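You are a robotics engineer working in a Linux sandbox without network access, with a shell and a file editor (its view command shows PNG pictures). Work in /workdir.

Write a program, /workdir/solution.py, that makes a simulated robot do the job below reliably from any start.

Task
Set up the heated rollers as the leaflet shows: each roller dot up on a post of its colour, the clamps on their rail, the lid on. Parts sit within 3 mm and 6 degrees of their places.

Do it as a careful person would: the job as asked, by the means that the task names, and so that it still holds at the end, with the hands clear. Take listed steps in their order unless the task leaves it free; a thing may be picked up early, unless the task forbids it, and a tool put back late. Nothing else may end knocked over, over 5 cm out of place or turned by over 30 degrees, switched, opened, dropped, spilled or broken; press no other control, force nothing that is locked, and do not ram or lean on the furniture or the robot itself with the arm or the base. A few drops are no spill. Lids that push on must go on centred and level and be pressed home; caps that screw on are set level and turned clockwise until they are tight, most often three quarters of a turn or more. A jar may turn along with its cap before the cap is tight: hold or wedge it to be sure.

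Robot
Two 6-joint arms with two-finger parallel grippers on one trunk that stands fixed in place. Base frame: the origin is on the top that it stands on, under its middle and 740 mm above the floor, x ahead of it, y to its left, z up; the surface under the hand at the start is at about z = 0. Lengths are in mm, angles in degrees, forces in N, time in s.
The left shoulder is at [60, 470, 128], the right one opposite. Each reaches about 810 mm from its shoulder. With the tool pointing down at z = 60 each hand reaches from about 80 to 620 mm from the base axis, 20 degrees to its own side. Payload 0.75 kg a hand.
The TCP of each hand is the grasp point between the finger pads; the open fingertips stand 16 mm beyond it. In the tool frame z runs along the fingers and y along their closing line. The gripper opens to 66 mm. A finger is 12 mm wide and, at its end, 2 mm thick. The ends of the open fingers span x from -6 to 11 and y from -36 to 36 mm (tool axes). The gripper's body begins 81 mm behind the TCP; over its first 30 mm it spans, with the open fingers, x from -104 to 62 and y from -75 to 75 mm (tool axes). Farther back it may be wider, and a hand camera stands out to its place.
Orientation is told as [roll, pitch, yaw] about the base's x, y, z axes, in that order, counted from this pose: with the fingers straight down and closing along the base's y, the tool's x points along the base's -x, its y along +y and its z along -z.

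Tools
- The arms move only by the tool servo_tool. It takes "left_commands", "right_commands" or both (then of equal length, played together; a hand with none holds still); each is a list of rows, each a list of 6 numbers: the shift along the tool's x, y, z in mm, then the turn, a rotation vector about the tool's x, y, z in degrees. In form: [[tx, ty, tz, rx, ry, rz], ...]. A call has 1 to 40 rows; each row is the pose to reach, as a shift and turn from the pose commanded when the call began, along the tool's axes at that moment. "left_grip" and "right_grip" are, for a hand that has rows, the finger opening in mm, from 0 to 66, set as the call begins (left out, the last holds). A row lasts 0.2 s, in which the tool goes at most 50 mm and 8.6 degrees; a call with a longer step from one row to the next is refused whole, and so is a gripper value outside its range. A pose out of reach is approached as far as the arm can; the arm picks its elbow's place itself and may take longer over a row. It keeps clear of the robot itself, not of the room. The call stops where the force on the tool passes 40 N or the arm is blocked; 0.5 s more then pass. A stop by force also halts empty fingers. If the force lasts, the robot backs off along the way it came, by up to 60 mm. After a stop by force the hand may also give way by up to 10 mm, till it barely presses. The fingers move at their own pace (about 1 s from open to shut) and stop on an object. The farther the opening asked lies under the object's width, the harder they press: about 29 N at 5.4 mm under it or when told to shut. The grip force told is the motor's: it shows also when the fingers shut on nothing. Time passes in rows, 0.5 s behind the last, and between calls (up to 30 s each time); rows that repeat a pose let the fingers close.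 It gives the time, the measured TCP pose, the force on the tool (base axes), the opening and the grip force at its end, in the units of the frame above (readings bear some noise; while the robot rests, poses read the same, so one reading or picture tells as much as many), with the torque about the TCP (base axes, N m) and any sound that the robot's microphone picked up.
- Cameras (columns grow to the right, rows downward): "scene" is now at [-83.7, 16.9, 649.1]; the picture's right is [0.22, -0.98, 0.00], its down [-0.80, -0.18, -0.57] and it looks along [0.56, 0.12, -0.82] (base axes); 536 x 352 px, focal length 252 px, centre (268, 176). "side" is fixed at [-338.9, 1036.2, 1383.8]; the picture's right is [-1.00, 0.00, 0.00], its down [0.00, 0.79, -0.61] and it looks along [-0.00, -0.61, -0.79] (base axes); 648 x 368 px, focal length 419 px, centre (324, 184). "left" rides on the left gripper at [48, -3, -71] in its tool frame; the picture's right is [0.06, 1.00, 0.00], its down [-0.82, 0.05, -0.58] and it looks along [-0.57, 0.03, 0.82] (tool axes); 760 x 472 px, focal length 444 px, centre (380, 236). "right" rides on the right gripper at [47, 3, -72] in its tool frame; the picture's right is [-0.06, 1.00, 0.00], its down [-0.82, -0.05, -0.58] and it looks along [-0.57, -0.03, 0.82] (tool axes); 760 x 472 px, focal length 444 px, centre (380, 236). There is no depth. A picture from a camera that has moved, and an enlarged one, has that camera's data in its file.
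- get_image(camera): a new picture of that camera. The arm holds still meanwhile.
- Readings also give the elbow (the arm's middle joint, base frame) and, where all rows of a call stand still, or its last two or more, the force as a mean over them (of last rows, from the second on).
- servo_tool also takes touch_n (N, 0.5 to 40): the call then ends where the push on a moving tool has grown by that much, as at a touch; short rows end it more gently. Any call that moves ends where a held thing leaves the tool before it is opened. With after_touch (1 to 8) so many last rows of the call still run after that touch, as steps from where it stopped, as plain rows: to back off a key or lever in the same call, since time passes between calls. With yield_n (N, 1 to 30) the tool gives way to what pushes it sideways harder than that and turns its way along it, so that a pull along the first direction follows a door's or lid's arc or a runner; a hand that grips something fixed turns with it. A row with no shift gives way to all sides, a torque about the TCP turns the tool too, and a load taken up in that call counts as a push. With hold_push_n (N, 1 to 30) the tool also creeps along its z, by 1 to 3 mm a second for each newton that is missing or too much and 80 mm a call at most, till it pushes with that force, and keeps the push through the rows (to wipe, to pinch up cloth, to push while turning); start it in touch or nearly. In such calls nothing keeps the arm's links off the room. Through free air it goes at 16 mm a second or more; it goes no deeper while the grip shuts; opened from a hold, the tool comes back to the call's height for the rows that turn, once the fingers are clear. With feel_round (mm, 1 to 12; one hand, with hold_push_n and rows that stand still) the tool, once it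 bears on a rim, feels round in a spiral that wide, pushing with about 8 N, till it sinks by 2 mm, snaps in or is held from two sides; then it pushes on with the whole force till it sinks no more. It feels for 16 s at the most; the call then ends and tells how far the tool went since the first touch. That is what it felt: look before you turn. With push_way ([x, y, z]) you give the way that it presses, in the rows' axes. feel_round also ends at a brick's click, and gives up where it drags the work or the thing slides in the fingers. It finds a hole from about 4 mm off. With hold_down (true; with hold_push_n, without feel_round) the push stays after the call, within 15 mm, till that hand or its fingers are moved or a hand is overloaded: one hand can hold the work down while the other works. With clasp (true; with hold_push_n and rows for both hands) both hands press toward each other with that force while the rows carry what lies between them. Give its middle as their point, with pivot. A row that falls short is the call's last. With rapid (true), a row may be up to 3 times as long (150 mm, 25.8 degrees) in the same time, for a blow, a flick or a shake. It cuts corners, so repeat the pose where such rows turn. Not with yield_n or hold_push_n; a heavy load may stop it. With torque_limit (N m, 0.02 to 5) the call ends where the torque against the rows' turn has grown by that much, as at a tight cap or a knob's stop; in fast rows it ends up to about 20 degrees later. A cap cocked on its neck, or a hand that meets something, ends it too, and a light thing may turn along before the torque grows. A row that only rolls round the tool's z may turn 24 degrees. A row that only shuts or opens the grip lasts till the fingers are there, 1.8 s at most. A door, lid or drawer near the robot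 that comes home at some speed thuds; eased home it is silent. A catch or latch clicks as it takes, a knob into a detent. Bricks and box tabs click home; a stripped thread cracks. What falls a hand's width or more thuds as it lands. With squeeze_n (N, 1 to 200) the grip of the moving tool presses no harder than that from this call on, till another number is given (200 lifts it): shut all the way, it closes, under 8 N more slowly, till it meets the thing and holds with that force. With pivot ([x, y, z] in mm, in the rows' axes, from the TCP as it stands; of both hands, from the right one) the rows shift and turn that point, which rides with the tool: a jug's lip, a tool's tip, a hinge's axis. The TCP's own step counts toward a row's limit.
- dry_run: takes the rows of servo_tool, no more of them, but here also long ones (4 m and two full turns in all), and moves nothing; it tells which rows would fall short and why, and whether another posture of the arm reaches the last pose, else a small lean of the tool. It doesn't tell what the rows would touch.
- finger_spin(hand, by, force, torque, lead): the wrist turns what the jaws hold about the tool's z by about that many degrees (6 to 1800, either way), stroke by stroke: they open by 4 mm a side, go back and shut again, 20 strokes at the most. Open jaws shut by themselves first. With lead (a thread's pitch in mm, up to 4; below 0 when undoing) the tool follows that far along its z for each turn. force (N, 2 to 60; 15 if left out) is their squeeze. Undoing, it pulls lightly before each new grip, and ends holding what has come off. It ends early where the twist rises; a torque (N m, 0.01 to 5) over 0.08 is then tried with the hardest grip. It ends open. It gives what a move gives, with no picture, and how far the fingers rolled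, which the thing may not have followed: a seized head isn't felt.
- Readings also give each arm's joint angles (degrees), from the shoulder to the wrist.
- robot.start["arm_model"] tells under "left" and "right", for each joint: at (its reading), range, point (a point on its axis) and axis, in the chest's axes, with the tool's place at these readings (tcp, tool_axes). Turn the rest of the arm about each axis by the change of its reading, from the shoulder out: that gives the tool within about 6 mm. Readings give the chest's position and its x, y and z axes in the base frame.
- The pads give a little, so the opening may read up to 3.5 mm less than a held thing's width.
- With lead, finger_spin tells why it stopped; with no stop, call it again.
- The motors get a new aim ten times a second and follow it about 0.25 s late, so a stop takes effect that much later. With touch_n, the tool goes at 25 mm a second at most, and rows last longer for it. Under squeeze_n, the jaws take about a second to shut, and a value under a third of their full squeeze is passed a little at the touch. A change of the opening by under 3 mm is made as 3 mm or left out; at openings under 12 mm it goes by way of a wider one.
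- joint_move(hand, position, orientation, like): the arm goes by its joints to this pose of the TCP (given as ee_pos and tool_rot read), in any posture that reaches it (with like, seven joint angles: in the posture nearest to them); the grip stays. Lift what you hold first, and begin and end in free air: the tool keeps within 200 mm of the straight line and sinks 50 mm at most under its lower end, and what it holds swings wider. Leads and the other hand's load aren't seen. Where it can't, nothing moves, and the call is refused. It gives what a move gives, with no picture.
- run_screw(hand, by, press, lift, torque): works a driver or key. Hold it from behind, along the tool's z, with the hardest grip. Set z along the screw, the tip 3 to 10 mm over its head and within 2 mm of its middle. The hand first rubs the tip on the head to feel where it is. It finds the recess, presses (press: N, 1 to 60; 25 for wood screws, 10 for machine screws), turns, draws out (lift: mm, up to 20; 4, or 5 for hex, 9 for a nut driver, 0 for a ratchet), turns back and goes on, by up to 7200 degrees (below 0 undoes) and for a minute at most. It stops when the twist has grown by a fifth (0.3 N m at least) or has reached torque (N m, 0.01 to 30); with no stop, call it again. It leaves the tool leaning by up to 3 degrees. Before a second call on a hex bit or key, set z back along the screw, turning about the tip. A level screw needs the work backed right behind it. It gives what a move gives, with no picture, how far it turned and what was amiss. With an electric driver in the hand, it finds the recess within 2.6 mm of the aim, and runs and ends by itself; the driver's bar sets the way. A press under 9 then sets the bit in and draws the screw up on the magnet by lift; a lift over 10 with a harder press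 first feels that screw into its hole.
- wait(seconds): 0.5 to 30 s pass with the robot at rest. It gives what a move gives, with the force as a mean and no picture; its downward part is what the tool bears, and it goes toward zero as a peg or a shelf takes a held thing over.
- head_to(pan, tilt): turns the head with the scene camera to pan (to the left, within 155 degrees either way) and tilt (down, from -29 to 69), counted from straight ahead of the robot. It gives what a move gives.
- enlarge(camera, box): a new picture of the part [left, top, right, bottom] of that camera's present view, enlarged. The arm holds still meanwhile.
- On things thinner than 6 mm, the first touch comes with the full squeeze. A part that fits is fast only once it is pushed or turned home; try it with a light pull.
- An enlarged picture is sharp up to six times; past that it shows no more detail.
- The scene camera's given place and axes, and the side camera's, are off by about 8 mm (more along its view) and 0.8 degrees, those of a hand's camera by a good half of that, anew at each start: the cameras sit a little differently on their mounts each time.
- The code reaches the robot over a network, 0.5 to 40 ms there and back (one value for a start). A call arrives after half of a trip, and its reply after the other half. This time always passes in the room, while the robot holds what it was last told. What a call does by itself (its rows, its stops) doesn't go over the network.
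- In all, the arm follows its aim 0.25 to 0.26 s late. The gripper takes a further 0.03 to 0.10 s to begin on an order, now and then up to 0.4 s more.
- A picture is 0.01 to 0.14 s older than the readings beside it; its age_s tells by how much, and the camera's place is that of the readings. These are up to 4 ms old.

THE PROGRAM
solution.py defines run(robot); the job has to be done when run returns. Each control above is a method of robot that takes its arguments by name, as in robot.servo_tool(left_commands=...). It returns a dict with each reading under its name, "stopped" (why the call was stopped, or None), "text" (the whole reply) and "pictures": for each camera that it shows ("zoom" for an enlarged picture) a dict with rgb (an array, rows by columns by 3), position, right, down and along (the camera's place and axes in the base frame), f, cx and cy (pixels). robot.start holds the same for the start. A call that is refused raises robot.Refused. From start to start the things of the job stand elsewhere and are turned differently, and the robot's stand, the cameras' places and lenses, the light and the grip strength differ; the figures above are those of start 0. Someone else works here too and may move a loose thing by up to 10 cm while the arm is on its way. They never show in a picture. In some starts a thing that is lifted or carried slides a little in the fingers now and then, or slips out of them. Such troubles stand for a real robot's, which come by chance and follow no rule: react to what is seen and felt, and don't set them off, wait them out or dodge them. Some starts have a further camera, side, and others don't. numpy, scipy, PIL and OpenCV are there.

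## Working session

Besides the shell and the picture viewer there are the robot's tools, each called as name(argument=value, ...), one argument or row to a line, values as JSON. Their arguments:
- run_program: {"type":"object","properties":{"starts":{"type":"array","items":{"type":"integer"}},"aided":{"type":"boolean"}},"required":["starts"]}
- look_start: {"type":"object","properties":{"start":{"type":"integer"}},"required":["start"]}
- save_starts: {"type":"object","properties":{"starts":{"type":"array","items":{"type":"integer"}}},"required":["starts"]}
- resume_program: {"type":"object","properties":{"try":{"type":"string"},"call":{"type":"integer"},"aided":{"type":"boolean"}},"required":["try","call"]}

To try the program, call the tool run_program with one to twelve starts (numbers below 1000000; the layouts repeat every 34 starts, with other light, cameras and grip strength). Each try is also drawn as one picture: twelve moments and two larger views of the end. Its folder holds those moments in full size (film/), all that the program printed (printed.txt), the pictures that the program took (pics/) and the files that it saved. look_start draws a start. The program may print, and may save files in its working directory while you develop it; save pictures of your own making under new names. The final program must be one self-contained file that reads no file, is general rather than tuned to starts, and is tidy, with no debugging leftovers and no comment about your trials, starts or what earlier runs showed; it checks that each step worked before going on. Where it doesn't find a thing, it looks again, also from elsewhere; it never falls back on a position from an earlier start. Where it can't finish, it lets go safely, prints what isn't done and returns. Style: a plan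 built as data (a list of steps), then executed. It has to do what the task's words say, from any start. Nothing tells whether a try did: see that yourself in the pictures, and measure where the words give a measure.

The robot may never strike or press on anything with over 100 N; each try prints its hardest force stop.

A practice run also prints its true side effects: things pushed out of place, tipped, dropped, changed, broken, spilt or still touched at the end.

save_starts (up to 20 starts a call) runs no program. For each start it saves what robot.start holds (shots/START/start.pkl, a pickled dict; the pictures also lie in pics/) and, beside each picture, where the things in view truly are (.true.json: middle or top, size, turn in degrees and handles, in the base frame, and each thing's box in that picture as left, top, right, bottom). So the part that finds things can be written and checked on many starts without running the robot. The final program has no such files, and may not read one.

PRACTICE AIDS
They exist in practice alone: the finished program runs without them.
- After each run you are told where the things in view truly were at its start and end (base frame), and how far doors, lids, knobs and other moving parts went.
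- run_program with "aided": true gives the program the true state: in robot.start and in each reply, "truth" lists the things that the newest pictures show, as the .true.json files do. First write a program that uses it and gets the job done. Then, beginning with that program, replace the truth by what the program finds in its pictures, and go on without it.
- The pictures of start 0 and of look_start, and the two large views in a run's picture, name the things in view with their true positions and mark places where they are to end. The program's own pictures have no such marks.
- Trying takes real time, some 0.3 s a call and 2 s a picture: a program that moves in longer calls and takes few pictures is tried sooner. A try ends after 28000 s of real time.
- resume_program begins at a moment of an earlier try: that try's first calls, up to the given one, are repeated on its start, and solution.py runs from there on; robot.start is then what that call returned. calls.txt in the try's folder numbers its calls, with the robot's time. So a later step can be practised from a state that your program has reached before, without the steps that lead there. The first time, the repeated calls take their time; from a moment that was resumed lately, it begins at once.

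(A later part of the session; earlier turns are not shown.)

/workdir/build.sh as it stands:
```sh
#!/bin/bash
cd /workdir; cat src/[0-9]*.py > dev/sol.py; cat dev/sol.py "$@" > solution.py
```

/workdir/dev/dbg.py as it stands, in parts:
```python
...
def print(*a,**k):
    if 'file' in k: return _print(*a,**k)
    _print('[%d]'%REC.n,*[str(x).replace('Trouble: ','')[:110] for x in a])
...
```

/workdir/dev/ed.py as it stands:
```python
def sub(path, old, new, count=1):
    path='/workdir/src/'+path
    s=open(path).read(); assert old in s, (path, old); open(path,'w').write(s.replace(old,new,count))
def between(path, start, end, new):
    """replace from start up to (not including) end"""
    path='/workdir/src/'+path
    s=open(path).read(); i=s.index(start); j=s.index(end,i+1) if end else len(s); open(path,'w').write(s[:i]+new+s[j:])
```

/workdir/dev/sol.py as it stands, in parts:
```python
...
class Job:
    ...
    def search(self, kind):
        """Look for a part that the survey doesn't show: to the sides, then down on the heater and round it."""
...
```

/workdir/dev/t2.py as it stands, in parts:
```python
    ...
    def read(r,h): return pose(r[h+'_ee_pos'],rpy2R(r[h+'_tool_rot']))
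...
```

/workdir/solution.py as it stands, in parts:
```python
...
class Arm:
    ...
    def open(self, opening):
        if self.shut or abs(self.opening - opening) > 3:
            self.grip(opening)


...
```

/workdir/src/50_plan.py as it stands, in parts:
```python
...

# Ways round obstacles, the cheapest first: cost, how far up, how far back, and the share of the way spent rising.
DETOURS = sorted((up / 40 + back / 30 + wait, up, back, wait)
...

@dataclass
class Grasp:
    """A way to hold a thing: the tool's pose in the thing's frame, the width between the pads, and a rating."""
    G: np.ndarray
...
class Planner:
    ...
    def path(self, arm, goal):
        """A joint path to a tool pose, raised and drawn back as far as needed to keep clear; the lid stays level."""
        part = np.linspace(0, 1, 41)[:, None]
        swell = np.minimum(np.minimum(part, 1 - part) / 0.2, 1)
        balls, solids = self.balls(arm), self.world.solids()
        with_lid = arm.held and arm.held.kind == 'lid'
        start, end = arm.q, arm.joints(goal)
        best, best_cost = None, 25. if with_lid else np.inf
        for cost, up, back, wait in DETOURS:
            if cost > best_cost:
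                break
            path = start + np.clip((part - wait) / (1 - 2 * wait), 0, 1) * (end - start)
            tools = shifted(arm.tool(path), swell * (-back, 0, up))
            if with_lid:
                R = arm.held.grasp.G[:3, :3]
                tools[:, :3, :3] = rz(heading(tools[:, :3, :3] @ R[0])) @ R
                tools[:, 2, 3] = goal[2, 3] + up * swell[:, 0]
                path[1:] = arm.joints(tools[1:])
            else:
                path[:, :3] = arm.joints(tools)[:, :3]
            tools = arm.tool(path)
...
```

View /workdir/dev/g.png

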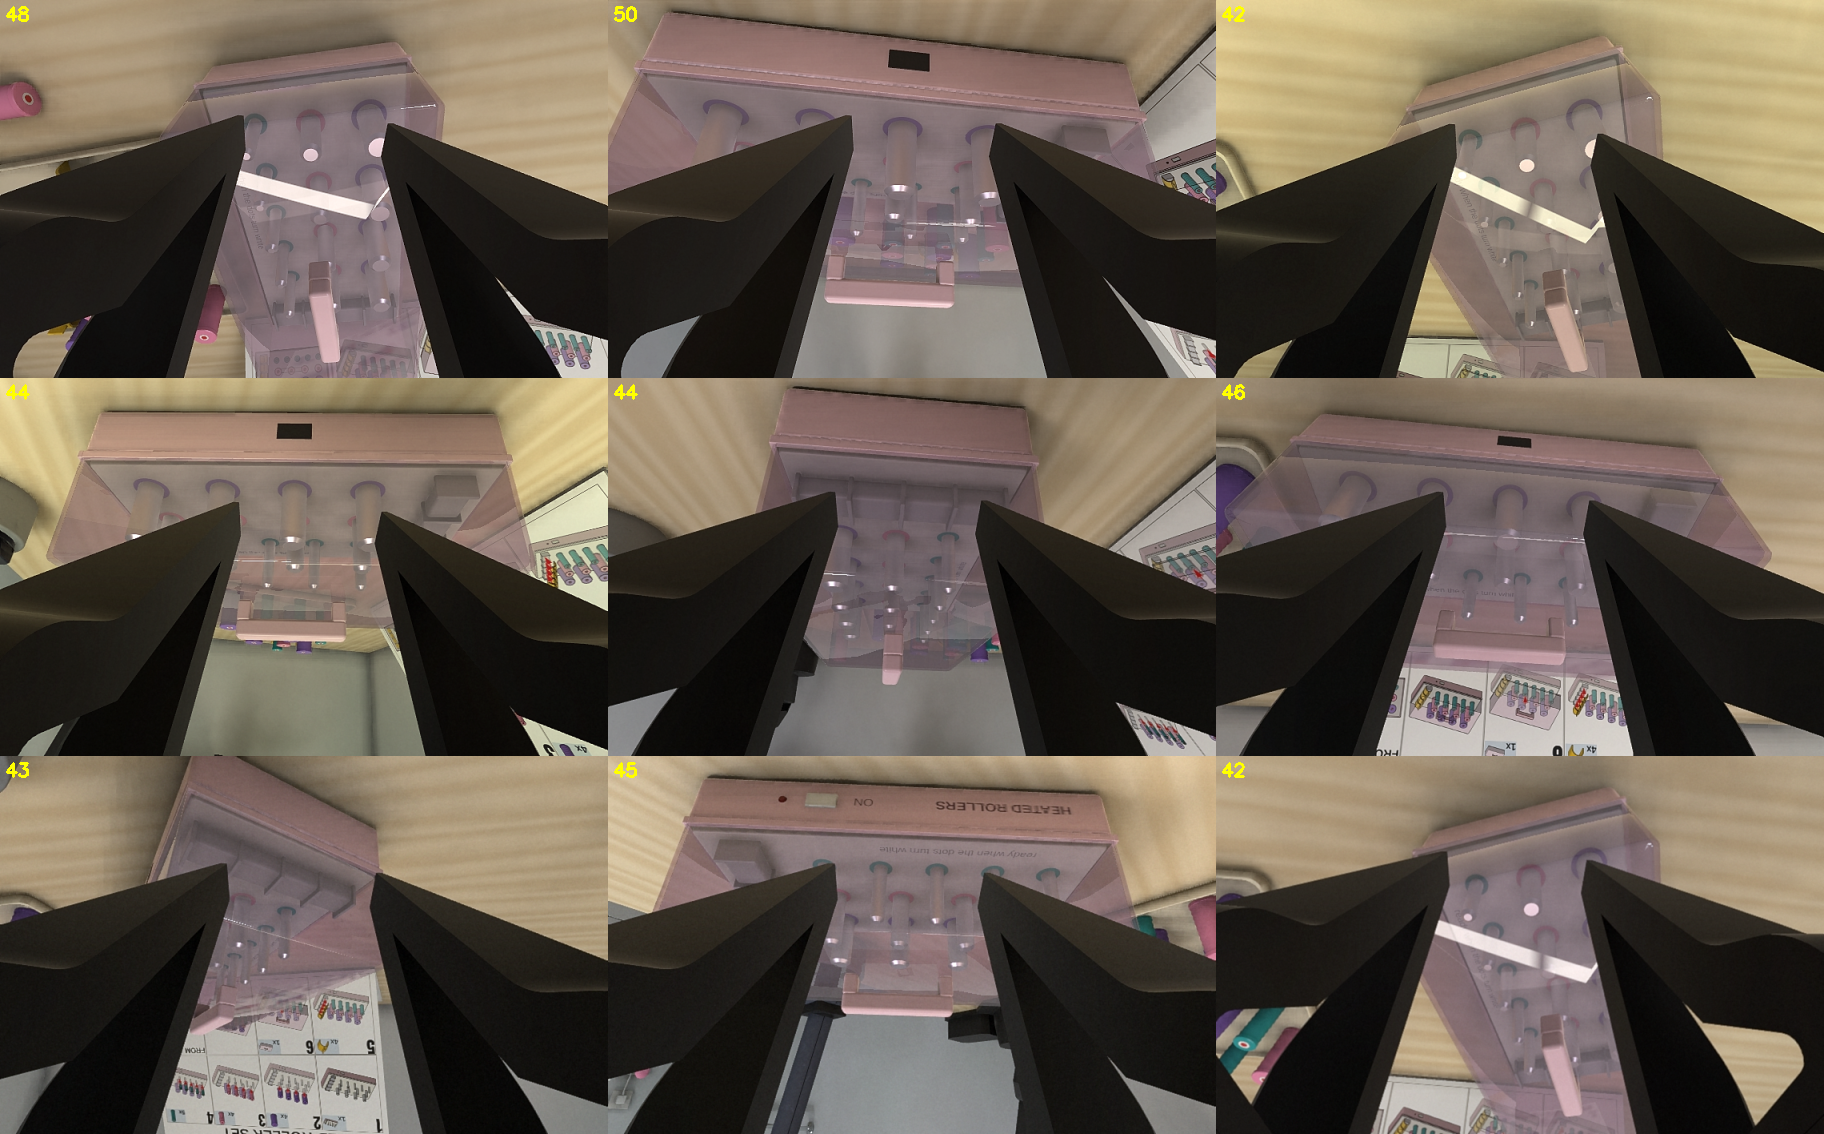

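```bash
cd /workdir/dev && cat > x1.py <<'E'
from ed import *
between('50_plan.py','# Ways round obstacles','\n\n@dataclass','''# Ways round obstacles, the cheapest first: cost, how far up and ahead, and the share of the way spent getting there.
DETOURS = sorted((up / 40 + abs(ahead) / 30 + wait, up, ahead, wait)
                 for up in (0, 25, 50, 90, 140) for ahead in (-120, -80, -40, 0, 40, 80) for wait in (0, 0.15))
''')
sub('50_plan.py','for cost, up, back, wait in DETOURS','for cost, up, ahead, wait in DETOURS')
sub('50_plan.py','swell * (-back, 0, up)','swell * (ahead, 0, up)')
sub('50_plan.py','raised and drawn back as far as needed to keep clear','bent as far as needed to keep clear')
E
python x1.py; cd ..; ./build.sh dev/dbg.py; python -c "import ast;ast.parse(open('solution.py').read())"
```

```text
(no output)
```

run_program(
  starts=[0,3,4,9,13,18],
)

```text
start 0: the program ran to its end; ended at 989 s after 616 calls; force stops 0; side effects: none; picture: runs/020_start0/film.png
truly, at the start (base frame, mm): roller heater middle [329.0, 140.0, 47.0], turned 89.0 degrees; large purple hair roller middle [281.0, -185.0, 35.0], turned 90.0 degrees; large purple hair roller middle [397.0, -235.0, 35.0], turned 90.0 degrees; large purple hair roller middle [339.0, -285.0, 35.0], turned 90.0 degrees; large purple hair roller middle [455.0, -335.0, 35.0], turned 90.0 degrees; medium pink hair roller middle [455.0, -185.0, 35.0], turned 90.0 degrees; medium pink hair roller middle [339.0, -235.0, 35.0], turned 90.0 degrees; medium pink hair roller middle [397.0, -285.0, 35.0], turned 90.0 degrees; medium pink hair roller middle [128.0, -263.0, 31.0], turned 52.0 degrees; small teal hair roller middle [339.0, -185.0, 35.0], turned 90.0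 degrees; small teal hair roller middle [455.0, -235.0, 35.0], turned 90.0 degrees; small teal hair roller middle [133.0, -325.0, 31.0], turned -175.0 degrees; small teal hair roller middle [397.0, -335.0, 35.0], turned 90.0 degrees; small teal hair roller middle [397.0, -185.0, 35.0], turned 90.0 degrees; yellow roller clamp middle [191.0, -275.0, 19.0], turned -62.0 degrees; yellow roller clamp middle [339.0, -383.0, 23.0], turned -15.0 degrees
truly, at the end (base frame, mm): roller heater middle [329.0, 140.0, 47.0], turned 89.0 degrees; large purple hair roller middle [284.0, 140.0, 79.0], turned 120.0 degrees; large purple hair roller middle [286.0, 194.0, 79.0], turned 148.0 degrees; large purple hair roller middle [283.0, 35.0, 79.0], turned 135.0 degrees; large purple hair roller middle [283.0, 88.0, 79.0], turned 148.0 degrees; medium pink hair roller middle [327.0, 192.0, 79.0], turned 150.0 degrees; medium pink hair roller middle [325.0, 34.0, 79.0], turned 72.0 degrees; medium pink hair roller middle [326.0, 139.0, 79.0], turned 179.0 degrees; medium pink hair roller middle [325.0, 87.0, 79.0], turned -174.0 degrees; small teal hair roller middle [365.0, 30.0, 79.0], turned 59.0 degrees; small teal hair roller middle [366.0, 71.0, 79.0], turned 134.0 degrees; small teal hair roller middle [368.0, 196.0, 79.0], turned -145.0 degrees; small teal hair roller middle [367.0, 154.0, 79.0], turned -149.0 degrees; small teal hair roller middle [366.0, 113.0, 79.0], turned 147.0 degrees; yellow roller clamp middle [376.0, 249.0, 67.0], turned 89.0 degrees; yellow roller clamp middle [345.0, 248.0, 67.0], turned 89.0 degrees
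[100] too little of the heater shows where it was
[616] The rollers, the clamps and the lid are in place.
[616] calls 616 sim 989 real 961

start 3: the program ran to its end; ended at 683 s after 472 calls; force stops 0; side effects: none; picture: runs/020_start3/film.png
truly, at the start (base frame, mm): roller heater middle [339.0, -35.0, 47.0], turned -3.0 degrees; large purple hair roller middle [281.0, -185.0, 35.0], turned 90.0 degrees; large purple hair roller middle [397.0, -235.0, 35.0], turned 90.0 degrees; large purple hair roller middle [339.0, -285.0, 35.0], turned 90.0 degrees; large purple hair roller middle [455.0, -335.0, 35.0], turned 90.0 degrees; medium pink hair roller middle [455.0, -185.0, 35.0], turned 90.0 degrees; medium pink hair roller middle [339.0, -235.0, 35.0], turned 90.0 degrees; medium pink hair roller middle [397.0, -285.0, 35.0], turned 90.0 degrees; medium pink hair roller middle [187.0, -281.0, 13.0], turned -3.0 degrees; small teal hair roller middle [339.0, -185.0, 35.0], turned 90.0 degrees; small teal hair roller middle [455.0, -235.0, 35.0], turned 90.0 degrees; small teal hair roller middle [201.0, -361.0, 10.0], turned 53.0 degrees; small teal hair roller middle [397.0, -335.0, 35.0], turned 90.0 degrees; small teal hair roller middle [397.0, -185.0, 35.0], turned 90.0 degrees; yellow roller clamp middle [266.0, -251.0, 23.0], turned -105.0 degrees; yellow roller clamp middle [339.0, -383.0, 23.0], turned -15.0 degrees
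truly, at the end (base frame, mm): roller heater middle [339.0, -34.0, 47.0], turned -3.0 degrees; large purple hair roller middle [235.0, 15.0, 79.0], turned 103.0 degrees; large purple hair roller middle [394.0, 6.0, 79.0], turned 72.0 degrees; large purple hair roller middle [289.0, 12.0, 79.0], turned 103.0 degrees; large purple hair roller middle [341.0, 10.0, 79.0], turned 117.0 degrees; medium pink hair roller middle [339.0, -32.0, 79.0], turned 102.0 degrees; medium pink hair roller middle [286.0, -30.0, 79.0], turned 102.0 degrees; medium pink hair roller middle [233.0, -27.0, 79.0], turned 135.0 degrees; medium pink hair roller middle [392.0, -36.0, 79.0], turned 116.0 degrees; small teal hair roller middle [227.0, -67.0, 79.0], turned 112.0 degrees; small teal hair roller middle [352.0, -74.0, 79.0], turned 130.0 degrees; small teal hair roller middle [393.0, -76.0, 79.0], turned 137.0 degrees; small teal hair roller middle [310.0, -71.0, 79.0], turned 102.0 degrees; small teal hair roller middle [268.0, -69.0, 79.0], turned 86.0 degrees; yellow roller clamp middle [447.0, -55.0, 67.0], turned -3.0 degrees; yellow roller clamp middle [446.0, -87.0, 67.0], turned -3.0 degrees
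[472] The rollers, the clamps and the lid are in place.
[472] calls 472 sim 683 real 717

start 4: the program ran to its end; ended at 890 s after 552 calls; force stops 0; side effects: none; picture: runs/020_start4/film.png
truly, at the start (base frame, mm): roller heater middle [294.0, 134.0, 47.0], turned 19.0 degrees; large purple hair roller middle [281.0, -185.0, 35.0], turned 90.0 degrees; large purple hair roller middle [397.0, -235.0, 35.0], turned 90.0 degrees; large purple hair roller middle [339.0, -285.0, 35.0], turned 90.0 degrees; large purple hair roller middle [455.0, -335.0, 35.0], turned 90.0 degrees; medium pink hair roller middle [455.0, -185.0, 35.0], turned 90.0 degrees; medium pink hair roller middle [339.0, -235.0, 35.0], turned 90.0 degrees; medium pink hair roller middle [397.0, -285.0, 35.0], turned 90.0 degrees; medium pink hair roller middle [198.0, -205.0, 31.0], turned 25.0 degrees; small teal hair roller middle [339.0, -185.0, 35.0], turned 90.0 degrees; small teal hair roller middle [455.0, -235.0, 35.0], turned 90.0 degrees; small teal hair roller middle [133.0, -371.0, 31.0], turned 152.0 degrees; small teal hair roller middle [397.0, -335.0, 35.0], turned 90.0 degrees; small teal hair roller middle [397.0, -185.0, 35.0], turned 90.0 degrees; yellow roller clamp middle [238.0, -283.0, 21.0], turned 19.0 degrees; yellow roller clamp middle [339.0, -383.0, 23.0], turned -15.0 degrees
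truly, at the end (base frame, mm): roller heater middle [294.0, 134.0, 47.0], turned 19.0 degrees; large purple hair roller middle [229.0, 158.0, 79.0], turned -84.0 degrees; large purple hair roller middle [279.0, 176.0, 79.0], turned 167.0 degrees; large purple hair roller middle [329.0, 194.0, 79.0], turned -173.0 degrees; large purple hair roller middle [179.0, 141.0, 79.0], turned 176.0 degrees; medium pink hair roller middle [243.0, 119.0, 79.0], turned 169.0 degrees; medium pink hair roller middle [193.0, 101.0, 79.0], turned 122.0 degrees; medium pink hair roller middle [294.0, 136.0, 79.0], turned 140.0 degrees; medium pink hair roller middle [343.0, 154.0, 79.0], turned -29.0 degrees; small teal hair roller middle [242.0, 77.0, 79.0], turned 94.0 degrees; small teal hair roller middle [203.0, 62.0, 79.0], turned 143.0 degrees; small teal hair roller middle [361.0, 117.0, 79.0], turned 156.0 degrees; small teal hair roller middle [282.0, 89.0, 79.0], turned 123.0 degrees; small teal hair roller middle [321.0, 104.0, 79.0], turned 96.0 degrees; yellow roller clamp middle [412.0, 127.0, 67.0], turned 19.0 degrees; yellow roller clamp middle [403.0, 156.0, 67.0], turned 19.0 degrees
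[228] the pink part has turned in the fingers
[552] The rollers, the clamps and the lid are in place.
[552] calls 552 sim 890 real 888

start 9: the program ran to its end; ended at 748 s after 492 calls; force stops 0; side effects: none; picture: runs/020_start9/film.png
truly, at the start (base frame, mm): roller heater middle [300.0, 41.0, 47.0], turned 87.0 degrees; large purple hair roller middle [281.0, -185.0, 35.0], turned 90.0 degrees; large purple hair roller middle [397.0, -235.0, 35.0], turned 90.0 degrees; large purple hair roller middle [339.0, -285.0, 35.0], turned 90.0 degrees; large purple hair roller middle [455.0, -335.0, 35.0], turned 90.0 degrees; medium pink hair roller middle [455.0, -185.0, 35.0], turned 90.0 degrees; medium pink hair roller middle [339.0, -235.0, 35.0], turned 90.0 degrees; medium pink hair roller middle [397.0, -285.0, 35.0], turned 90.0 degrees; medium pink hair roller middle [184.0, -409.0, 31.0], turned -78.0 degrees; small teal hair roller middle [339.0, -185.0, 35.0], turned 90.0 degrees; small teal hair roller middle [455.0, -235.0, 35.0], turned 90.0 degrees; small teal hair roller middle [127.0, -236.0, 31.0], turned -81.0 degrees; small teal hair roller middle [397.0, -335.0, 35.0], turned 90.0 degrees; small teal hair roller middle [397.0, -185.0, 35.0], turned 90.0 degrees; yellow roller clamp middle [85.0, -191.0, 19.0], turned 76.0 degrees; yellow roller clamp middle [339.0, -383.0, 23.0], turned -15.0 degrees
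truly, at the end (base frame, mm): roller heater middle [300.0, 41.0, 47.0], turned 87.0 degrees; large purple hair roller middle [254.0, -10.0, 79.0], turned 104.0 degrees; large purple hair roller middle [256.0, 43.0, 79.0], turned 116.0 degrees; large purple hair roller middle [252.0, -63.0, 79.0], turned 115.0 degrees; large purple hair roller middle [259.0, 95.0, 79.0], turned 146.0 degrees; medium pink hair roller middle [298.0, 40.0, 79.0], turned 72.0 degrees; medium pink hair roller middle [294.0, -66.0, 79.0], turned 72.0 degrees; medium pink hair roller middle [295.0, -12.0, 79.0], turned 88.0 degrees; medium pink hair roller middle [300.0, 93.0, 79.0], turned 100.0 degrees; small teal hair roller middle [337.0, 12.0, 79.0], turned 101.0 degrees; small teal hair roller middle [339.0, 54.0, 79.0], turned 118.0 degrees; small teal hair roller middle [341.0, 96.0, 79.0], turned -144.0 degrees; small teal hair roller middle [336.0, -29.0, 79.0], turned 163.0 degrees; small teal hair roller middle [334.0, -71.0, 79.0], turned 71.0 degrees; yellow roller clamp middle [289.0, 150.0, 67.0], turned -93.0 degrees; yellow roller clamp middle [351.0, 147.0, 67.0], turned 87.0 degrees
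[379] a clamp part has gone from before the fingers
[492] The rollers, the clamps and the lid are in place.
[492] calls 492 sim 748 real 727

start 13: the program ran to its end; ended at 588 s after 426 calls; force stops 0; side effects: none; picture: runs/020_start13/film.png
truly, at the start (base frame, mm): roller heater middle [346.0, -47.0, 47.0], turned 180.0 degrees; large purple hair roller middle [281.0, -185.0, 35.0], turned 90.0 degrees; large purple hair roller middle [397.0, -235.0, 35.0], turned 90.0 degrees; large purple hair roller middle [339.0, -285.0, 35.0], turned 90.0 degrees; large purple hair roller middle [455.0, -335.0, 35.0], turned 90.0 degrees; medium pink hair roller middle [455.0, -185.0, 35.0], turned 90.0 degrees; medium pink hair roller middle [339.0, -235.0, 35.0], turned 90.0 degrees; medium pink hair roller middle [397.0, -285.0, 35.0], turned 90.0 degrees; medium pink hair roller middle [178.0, -268.0, 31.0], turned 14.0 degrees; small teal hair roller middle [339.0, -185.0, 35.0], turned 90.0 degrees; small teal hair roller middle [455.0, -235.0, 35.0], turned 90.0 degrees; small teal hair roller middle [176.0, -349.0, 31.0], turned -68.0 degrees; small teal hair roller middle [397.0, -335.0, 35.0], turned 90.0 degrees; small teal hair roller middle [397.0, -185.0, 35.0], turned 90.0 degrees; yellow roller clamp middle [139.0, -329.0, 19.0], turned -167.0 degrees; yellow roller clamp middle [339.0, -383.0, 23.0], turned -15.0 degrees
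truly, at the end (base frame, mm): roller heater middle [346.0, -47.0, 47.0], turned 180.0 degrees; large purple hair roller middle [399.0, -92.0, 79.0], turned 78.0 degrees; large purple hair roller middle [346.0, -91.0, 79.0], turned 89.0 degrees; large purple hair roller middle [452.0, -92.0, 79.0], turned 104.0 degrees; large purple hair roller middle [293.0, -91.0, 79.0], turned 104.0 degrees; medium pink hair roller middle [346.0, -49.0, 79.0], turned 105.0 degrees; medium pink hair roller middle [451.0, -50.0, 79.0], turned 134.0 degrees; medium pink hair roller middle [399.0, -49.0, 79.0], turned 136.0 degrees; medium pink hair roller middle [293.0, -48.0, 79.0], turned 59.0 degrees; small teal hair roller middle [373.0, -9.0, 79.0], turned 88.0 degrees; small teal hair roller middle [415.0, -9.0, 79.0], turned 121.0 degrees; small teal hair roller middle [290.0, -9.0, 79.0], turned -129.0 degrees; small teal hair roller middle [331.0, -9.0, 79.0], turned 164.0 degrees; small teal hair roller middle [456.0, -10.0, 79.0], turned 104.0 degrees; yellow roller clamp middle [236.0, -93.0, 67.0], turned -1.0 degrees; yellow roller clamp middle [238.0, 1.0, 67.0], turned 0.0 degrees
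[426] The rollers, the clamps and the lid are in place.
[426] calls 426 sim 588 real 616

start 18: the program ran to its end; ended at 786 s after 527 calls; force stops 0; side effects: none; picture: runs/020_start18/film.png
truly, at the start (base frame, mm): roller heater middle [218.0, 79.0, 47.0], turned 136.0 degrees; large purple hair roller middle [231.0, -185.0, 35.0], turned 90.0 degrees; large purple hair roller middle [347.0, -235.0, 35.0], turned 90.0 degrees; large purple hair roller middle [289.0, -285.0, 35.0], turned 90.0 degrees; large purple hair roller middle [405.0, -335.0, 35.0], turned 90.0 degrees; medium pink hair roller middle [405.0, -185.0, 35.0], turned 90.0 degrees; medium pink hair roller middle [289.0, -235.0, 35.0], turned 90.0 degrees; medium pink hair roller middle [347.0, -285.0, 35.0], turned 90.0 degrees; medium pink hair roller middle [225.0, -264.0, 35.0], turned -41.0 degrees; small teal hair roller middle [289.0, -185.0, 35.0], turned 90.0 degrees; small teal hair roller middle [405.0, -235.0, 35.0], turned 90.0 degrees; small teal hair roller middle [146.0, -243.0, 31.0], turned 149.0 degrees; small teal hair roller middle [347.0, -335.0, 35.0], turned 90.0 degrees; small teal hair roller middle [347.0, -185.0, 35.0], turned 90.0 degrees; yellow roller clamp middle [128.0, -315.0, 19.0], turned -24.0 degrees; yellow roller clamp middle [289.0, -383.0, 23.0], turned -15.0 degrees
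truly, at the end (base frame, mm): roller heater middle [218.0, 79.0, 47.0], turned 136.0 degrees; large purple hair roller middle [150.0, 85.0, 79.0], turned 151.0 degrees; large purple hair roller middle [226.0, 11.0, 79.0], turned 132.0 degrees; large purple hair roller middle [188.0, 48.0, 79.0], turned 150.0 degrees; large purple hair roller middle [264.0, -26.0, 79.0], turned 133.0 degrees; medium pink hair roller middle [217.0, 78.0, 79.0], turned 135.0 degrees; medium pink hair roller middle [293.0, 4.0, 79.0], turned 105.0 degrees; medium pink hair roller middle [255.0, 41.0, 79.0], turned 121.0 degrees; medium pink hair roller middle [179.0, 115.0, 79.0], turned -101.0 degrees; small teal hair roller middle [264.0, 88.0, 79.0], turned 89.0 degrees; small teal hair roller middle [324.0, 30.0, 79.0], turned 121.0 degrees; small teal hair roller middle [204.0, 146.0, 79.0], turned -60.0 degrees; small teal hair roller middle [235.0, 117.0, 79.0], turned 134.0 degrees; small teal hair roller middle [294.0, 59.0, 79.0], turned 71.0 degrees; yellow roller clamp middle [172.0, 189.0, 67.0], turned 136.0 degrees; yellow roller clamp middle [151.0, 167.0, 67.0], turned 136.0 degrees
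[29] a purple roller is not where it was
[342] too little of the heater shows where it was
[527] The rollers, the clamps and the lid are in place.
[527] calls 527 sim 786 real 786
```

```bash
cd /workdir && mkdir -p dev/bak && cp -r src dev/bak/src_020 && python -c "
import cv2;print(cv2.imread('runs/020_start0/film.png').shape)"
```

```text
(1000, 1280, 3)
```

View /workdir/runs/020_start0/film.png

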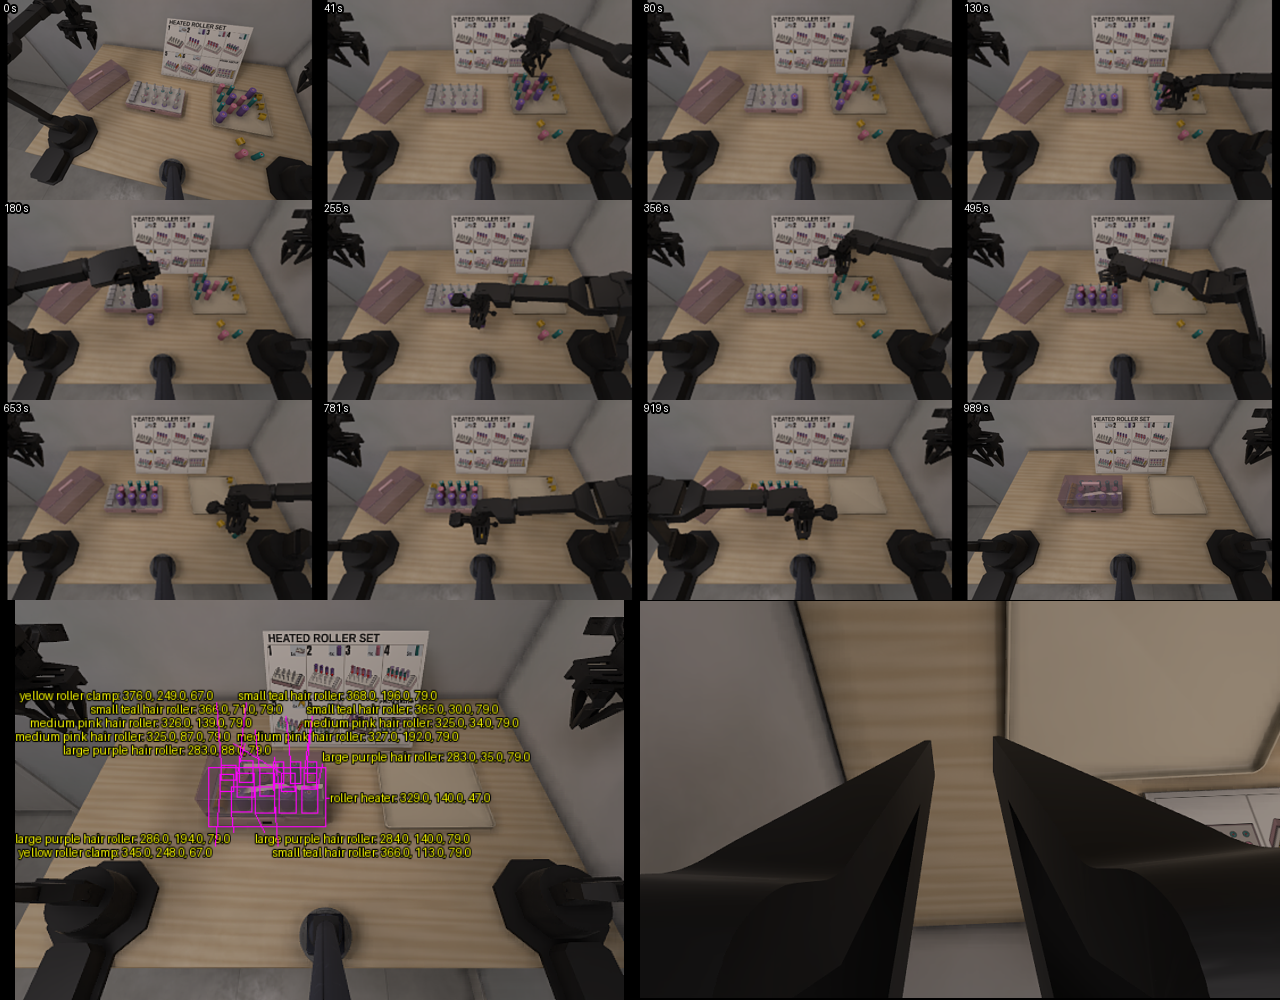

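```bash
cd /workdir && cat dev/puts.py | head -30; for s in 0 3 4 9 13 18; do echo "== $s"; grep -h "PATH\|TROUBLE\|SOUND\|GAPES\|relax" runs/020_start$s/trace.txt | cut -c1-150; done
```

```text
import re,sys,glob
for run in sys.argv[1:]:
    L=open(glob.glob(f'/workdir/runs/{run}')[0]+'/trace.txt').read().split('\n'); out=[];cur=None
    for l in L:
        if ' PUT ' in l: cur=[l.split()[0][1:]+' '+l.split('PUT')[1].strip()[2:6]+('T' if 'table' in l else '')+l.split('lean')[1]]; out.append(cur)
        elif 'PICK' in l or 'SURVEY' in l: cur=None
        elif cur is not None and l.startswith('['):
            if ' look ' in l: cur.append('H'+re.sub(r'\s+',' ',l.split(' H ')[1]))
            if ' glide ' in l: cur.append(re.sub(r'\s+',' ',l.split('glide ')[1][1:].split('rot')[0].replace(' miss ','')).replace('[ ','[').strip())
            if ' grip ' in l: cur.append('G')
            if 'TROUBLE' in l: cur.append('!'+l.split('TROUBLE')[1])
    for c in out: print(' '.join(c))
== 0
[100 139s] TROUBLE too little of the heater shows where it was
[602 961s]   PATH room 25 ends 56 25 fold 64
[608 975s]    relax [330.4 136.6 147.4] F [ 1.2 -4.   1.2]
[612 980s]   GAPES False [0.  0.  0.  0.  0.  0.  0.  0.  0.  0.  0.  0.  0.  0.  0.5] depth 0.05
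[614 984s]   GAPES False [0. 0. 0. 0. 0. 0. 0. 0. 0. 0. 0. 0. 0. 0. 0.] depth 0.07
== 3
[457 653s]   PATH room 25 ends 56 25 fold 34
[464 669s]    relax [336.7 -34.7 149. ] F [-0.6  1.1 -3.4]
[468 674s]   GAPES False [0. 0. 0. 0. 0. 0. 0. 0. 0. 0. 0. 0. 0. 0. 0.] depth 0.03
[470 678s]   GAPES False [0. 0. 0. 0. 0. 0. 0. 0. 0. 0. 0. 0. 0. 0. 0.] depth 0.03
== 4
[228 381s] TROUBLE the pink part has turned in the fingers
[539 864s]   PATH room 25 ends 60 25 fold 73
[545 878s]    relax [298.7 134.5 144.1] F [ 0.4  0.8 -2.7]
[549 882s]   GAPES False [0. 0. 0. 0. 0. 0. 0. 0. 0. 0. 0. 0. 0. 0. 0.] depth 0.03
[551 886s]   GAPES False [0. 0. 0. 0. 0. 0. 0. 0. 0. 0. 0. 0. 0. 0. 0.] depth 0.03
== 9
[379 566s] TROUBLE a clamp part has gone from before the fingers
[478 718s]   PATH room 25 ends 60 25 fold 51
[485 736s]    relax [306.1  40.3 146.8] F [-0.7  1.  -2.3]
[489 741s]   GAPES False [0. 0. 0. 0. 0. 0. 0. 0. 0. 0. 0. 0. 0. 0. 0.] depth 0.03
[491 744s]   GAPES False [0. 0. 0. 0. 0. 0. 0. 0. 0. 0. 0. 0. 0. 0. 0.] depth 0.02
== 13
[407 552s]   PATH room 25 ends 59 25 fold 34
[414 566s]    relax [344.9 -47.1 149.3] F [ 0.  -0.7 -4. ]
[418 574s]    relax [344.7 -48.5 147.9] F [-0.9  5.9 -4.7]
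[422 578s]   GAPES False [0. 0. 0. 0. 0. 0. 0. 0. 0. 0. 0. 0. 0. 0. 0.] depth 0.02
[424 583s]   GAPES False [0. 0. 0. 0. 0. 0. 0. 0. 0. 0. 0. 0. 0. 0. 0.] depth 0.03
== 18
[29 54s] TROUBLE a purple roller is not where it was
[342 469s] TROUBLE too little of the heater shows where it was
[513 753s]   PATH room 25 ends 60 25 fold 70
[519 768s]    relax [218.7  75.3 147.9] F [-0.3  0.9 -4.2]
[523 774s]   GAPES False [0. 0. 0. 0. 0. 0. 0. 0. 0. 0. 0. 0. 0. 0. 0.] depth 0.03
[525 780s]   GAPES False [0. 0. 0. 0. 0. 0. 0. 0. 0. 0. 0. 0. 0. 0. 0.] depth 0.04
```

```bash
cd /workdir && cat > dev/q.py <<'E'
# one line per put: number of hover measures, xy misses at the end of the insertion, final z miss
import re,sys,glob
for run in sys.argv[1:]:
  for d in sorted(glob.glob(f'/workdir/runs/{run}')):
    L=open(d+'/trace.txt').read().split('\n'); out=[];cur=None
    for l in L:
        if ' PUT ' in l: cur=dict(n=l.split()[0][1:],k=l.split('PUT')[1].strip()[2:4],t='table' in l,lean=l.split('lean ')[1],looks=0,z=None,done=False); out.append(cur)
        elif 'PICK' in l or 'SURVEY' in l: cur=None
        elif cur is not None and not cur['done']:
            if ' look ' in l: cur['looks']+=1
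            if ' glide ' in l: cur['z']=[float(x) for x in re.search(r'miss \[(.*?)\]',l).group(1).split()][2]
            if ' grip ' in l: cur['done']=True
    print(d.split('/')[-1],' '.join('%s%s'%(c['k'],'T' if c['t'] else '')+('' if c['looks']<=2 else '*%d@%s'%(c['looks']-1,c['n']))+('' if c['z'] is None or abs(c['z'])<2.5 else '(z%.1f@%s)'%(c['z'],c['n']))+('' if c['done'] else '!') for c in out))
E
python dev/q.py '020_*'; grep -B22 -A14 "TROUBLE" runs/020_start4/trace.txt | cut -c1-170;  grep -B8 "TROUBLE too" runs/020_start0/trace.txt runs/020_start18/trace.txt -h | cut -c1-170
```

```text
020_start0 pu pu*4@55 pu! puT pu puT pu pi pi piT pi piT pi te te teT te teT te teT te clT cl clT cl clT cl clT cl li(z4.3@602)
020_start13 pu pu pu pu pi pi pi pi te te te te*2@246 te cl cl cl cl*2@355 li(z3.9@407)
020_start18 pu pu pu pu pi pi pi pi te te te te*2@280 te cl! cl*3@353 cl clT cl clT cl li(z4.1@513)
020_start3 pu pu pu pu pi pi pi piT pi te te te te te cl*4@316 cl*4@358 cl cl li(z3.0@457)
020_start4 pu pu(z2.5@52) puT pu puT pu pi pi pi pi! piT(z5.8@236) pi te te te*2@309(z2.9@309) te teT te clT cl clT cl clT cl clT cl li(z2.5@539)
020_start9 pu pu pu pu pi pi pi pi(z4.8@165) te te te te te clT cl clT cl clT cl clT cl li(z2.8@478)
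[213 359s]   travel l [ 190.3 -177.1  109.5] lean 40 q [-81.  41.  59.  10.  41.  -5.] miss [ 0.8 -0.8  0.7]
[214 360s]    grip 39.0 -> 39.1 0.0
[215 360s]   look l marks 1 found 1 heater 0 res 0.0/0.0 jit [-0.  0. -0.  0.  0. -0.] H [294.9 134.7  19.2]
[215 360s]  PICK ('pink', 53.0, 1.0) l at [ 198.2 -205.8    1. ] lean 40 w 27.0
[216 362s]    glide l z87 miss [3.8 1.7 1.6] rot [0.1 0.2 0.3] F [-0.2 -0.8  1.8]
[217 364s]    glide l z87 miss [ 4.9  0.7 -1.2] rot [ 0.  -0.1  0.5] F [-0.7  5.   0.8]
[218 365s]    glide l z87 miss [-0.8  0.4 -3.9] rot [ 0.1 -0.1 -0.3] F [ 1.  -6.7 -0.5]
[219 365s]    cover 0.81
[220 366s]    glide l z59 miss [ 3.9 -0.8  2.1] rot [-0.3  0.2  0. ] F [-0.6 -0.7  1. ]
[221 368s]    glide l z59 miss [ 4.5  2.1 -4.9] rot [ 0.2 -0.1  0.1] F [ 0.9 -6.2  0.4]
[222 369s]    glide l z59 miss [-0.7 -0.9  1.7] rot [-0.  -0.2  0.4] F [ 0.   3.2 -0.7]
[223 370s]    grip 0 -> 25.8 21.5
[224 372s]    glide l z142 miss [-1.4  0.6 -6.1] rot [ 0.8  0.1 -0.6] F [-0.2 -0.4 -2.4]
[224 372s]  PUT ('pink', 53.0, 1.0) home [343.9 155.2 109.3] lean 41
[225 378s]   travel l [306.  263.8 159.3] lean 41 q [-25. -21. 135. -37.  46.  76.] miss [ 2.   1.7 -3.4]
[226 378s]   look l marks 3 found 3 heater 3 res 0.1/0.2 jit [ 0.1 -0.   0.  -0.  -0.   0. ] H [295.  134.6  19.2]
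[226 378s]   fit pink agree 110 d [1.2 0.2 0.1] [-0.3 -0.6 -0. ] at [309.3 262.1 125.9]
[226 378s]    cover 0.89
[227 381s]    glide l z168 miss [ 2.4 -2.6 -1.9] rot [0.3 0.6 0.1] F [-2.6  2.5 -1.9]
[228 381s]   look l marks 0 found 0 heater 0 res 0.0/0.0 jit [0. 0. 0. 0. 0. 0.] H [295.  134.6  19.2]
[228 381s]   fit pink agree 50 d [-5.6  0.4  3.7] [-0.7 22.   0.1] at [341.9 164.2 142.3]
[228 381s]    cover 0.89
[228 381s] TROUBLE the pink part has turned in the fingers
[229 382s]    glide l z193 miss [-1.  -0.1 -1.4] rot [-0.2 -0.1 -0.2] F [ 0.3  0.6 -1.8]
[236 388s]   fit lid agree 108 d [-0.9  1.5  0.1] [ 0.  -0.1 -3.4] at [440.3 396.1  52.6]
[236 388s] SURVEY H [295.  134.7  19.2] missing {} scene [  6.4  -1.1 -10.    0.1   0.4   0.6] [('clamp', array([ 339.8, -383.2,    2. ])), ('clamp', array([ 398., -384.,
[236 388s]  PUT ('pink', 53.0, 1.0) table [209.1 -24.5  56.9] lean 62
[238 402s]   travel l [209.1 -24.5 106.9] lean 62 q [-56.  49.  57. -51.  99. 117.] miss [ 2.8  0.3 -3.3]
[239 402s]   look l marks 0 found 0 heater 0 res 0.0/0.0 jit [0. 0. 0. 0. 0. 0.] H [295.  134.7  19.2]
[239 402s]   fit pink agree 104 d [ 4.6 -0.3 -6.2] [ 1.7 24.5 -0.4] at [217.  -23.6  77.1]
[239 402s]    cover 0.91
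[240 405s]    glide l z72 miss [-0.8 -1.1 -0.2] rot [-0.   0.1  0.2] F [-3.   4.2  2. ]
[241 406s]    glide l z56 miss [ 0.8 -1.   5.7] rot [-0.1 -0.2  0.3] F [-2.7  3.6  7. ]
[242 407s]    glide l z56 miss [ 0.8 -1.3  5.5] rot [-0.3 -0.2 -0. ] F [-4.1  4.5 12.5]
[243 408s]    glide l z56 miss [ 0.4 -1.1  5.8] rot [-0.3  0.  -0.1] F [-5.4  7.5 17.2]
[244 409s]    grip 39.0 -> 38.8 0.0
[245 411s]    glide l z112 miss [ 0.7 -0.5 -3.2] rot [0.1 0.  0.3] F [ 3.3 -4.8 -3. ]
[96 132s]    glide r z50 miss [-0.2  0.7  1.6] rot [0.1 0.2 0. ] F [-0.3  0.4  2.4]
[97 133s]    grip 0 -> 32.0 28.4
[98 135s]    glide r z131 miss [-0.5  0.7  0.5] rot [0.2 0.5 0.6] F [ 0.   0.8 -3.4]
[98 135s]  PUT ('purple', 0.0, 43.0) home [288.3 137.2  95.3] lean 30
[99 139s]   travel r [240.9  98.9 145.3] lean 30 q [73. 30. 67. -1. 54. -1.] miss [ 4.5 -1.8  2.6]
[100 139s]   look r marks 1 found 1 heater 1 res 0.0/0.0 jit [ 0. -0. -0. -0.  0. -0.] H [331.9 138.4  88.9]
[100 139s]   fit purple agree 139 d [-0.8  0.   0.5] [ 0.2 -0.6 -0.1] at [246.1  98.4 131.4]
[100 139s]    cover 0.91
[100 139s] TROUBLE too little of the heater shows where it was
--
[337 456s]    glide r z46 miss [ 0.5 -0.6 -1.2] rot [ 0.1 -0.1 -0.2] F [0.  0.4 1. ]
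[338 457s]    grip 0 -> 2.2 28.0
[339 459s]    glide r z124 miss [1.5 0.1 0.7] rot [ 0.  -0.2 -0.5] F [ 0.   0.5 -2.4]
[339 459s]  PUT ('clamp', 109.0, -46.5) home [164.8 177.6  89.9] lean 40
[341 469s]   travel r [164.8 177.6 139.9] lean 40 q [  88.   44.   47.  -26.   59. -129.] miss [-1.1 -2.2 -1.1]
[342 469s]   look r marks 1 found 1 heater 1 res 0.0/0.0 jit [ 0.  -0.1  0.  -0.  -0.  -0. ] H [217.6  76.1 135.2]
[342 469s]   fit clamp agree 62 d [-1.5 -0.1 -2.6] [-0.1  2.3 -0.2] at [173.2 184.8 113.7]
[342 469s]    cover 0.83
[342 469s] TROUBLE too little of the heater shows where it was
```

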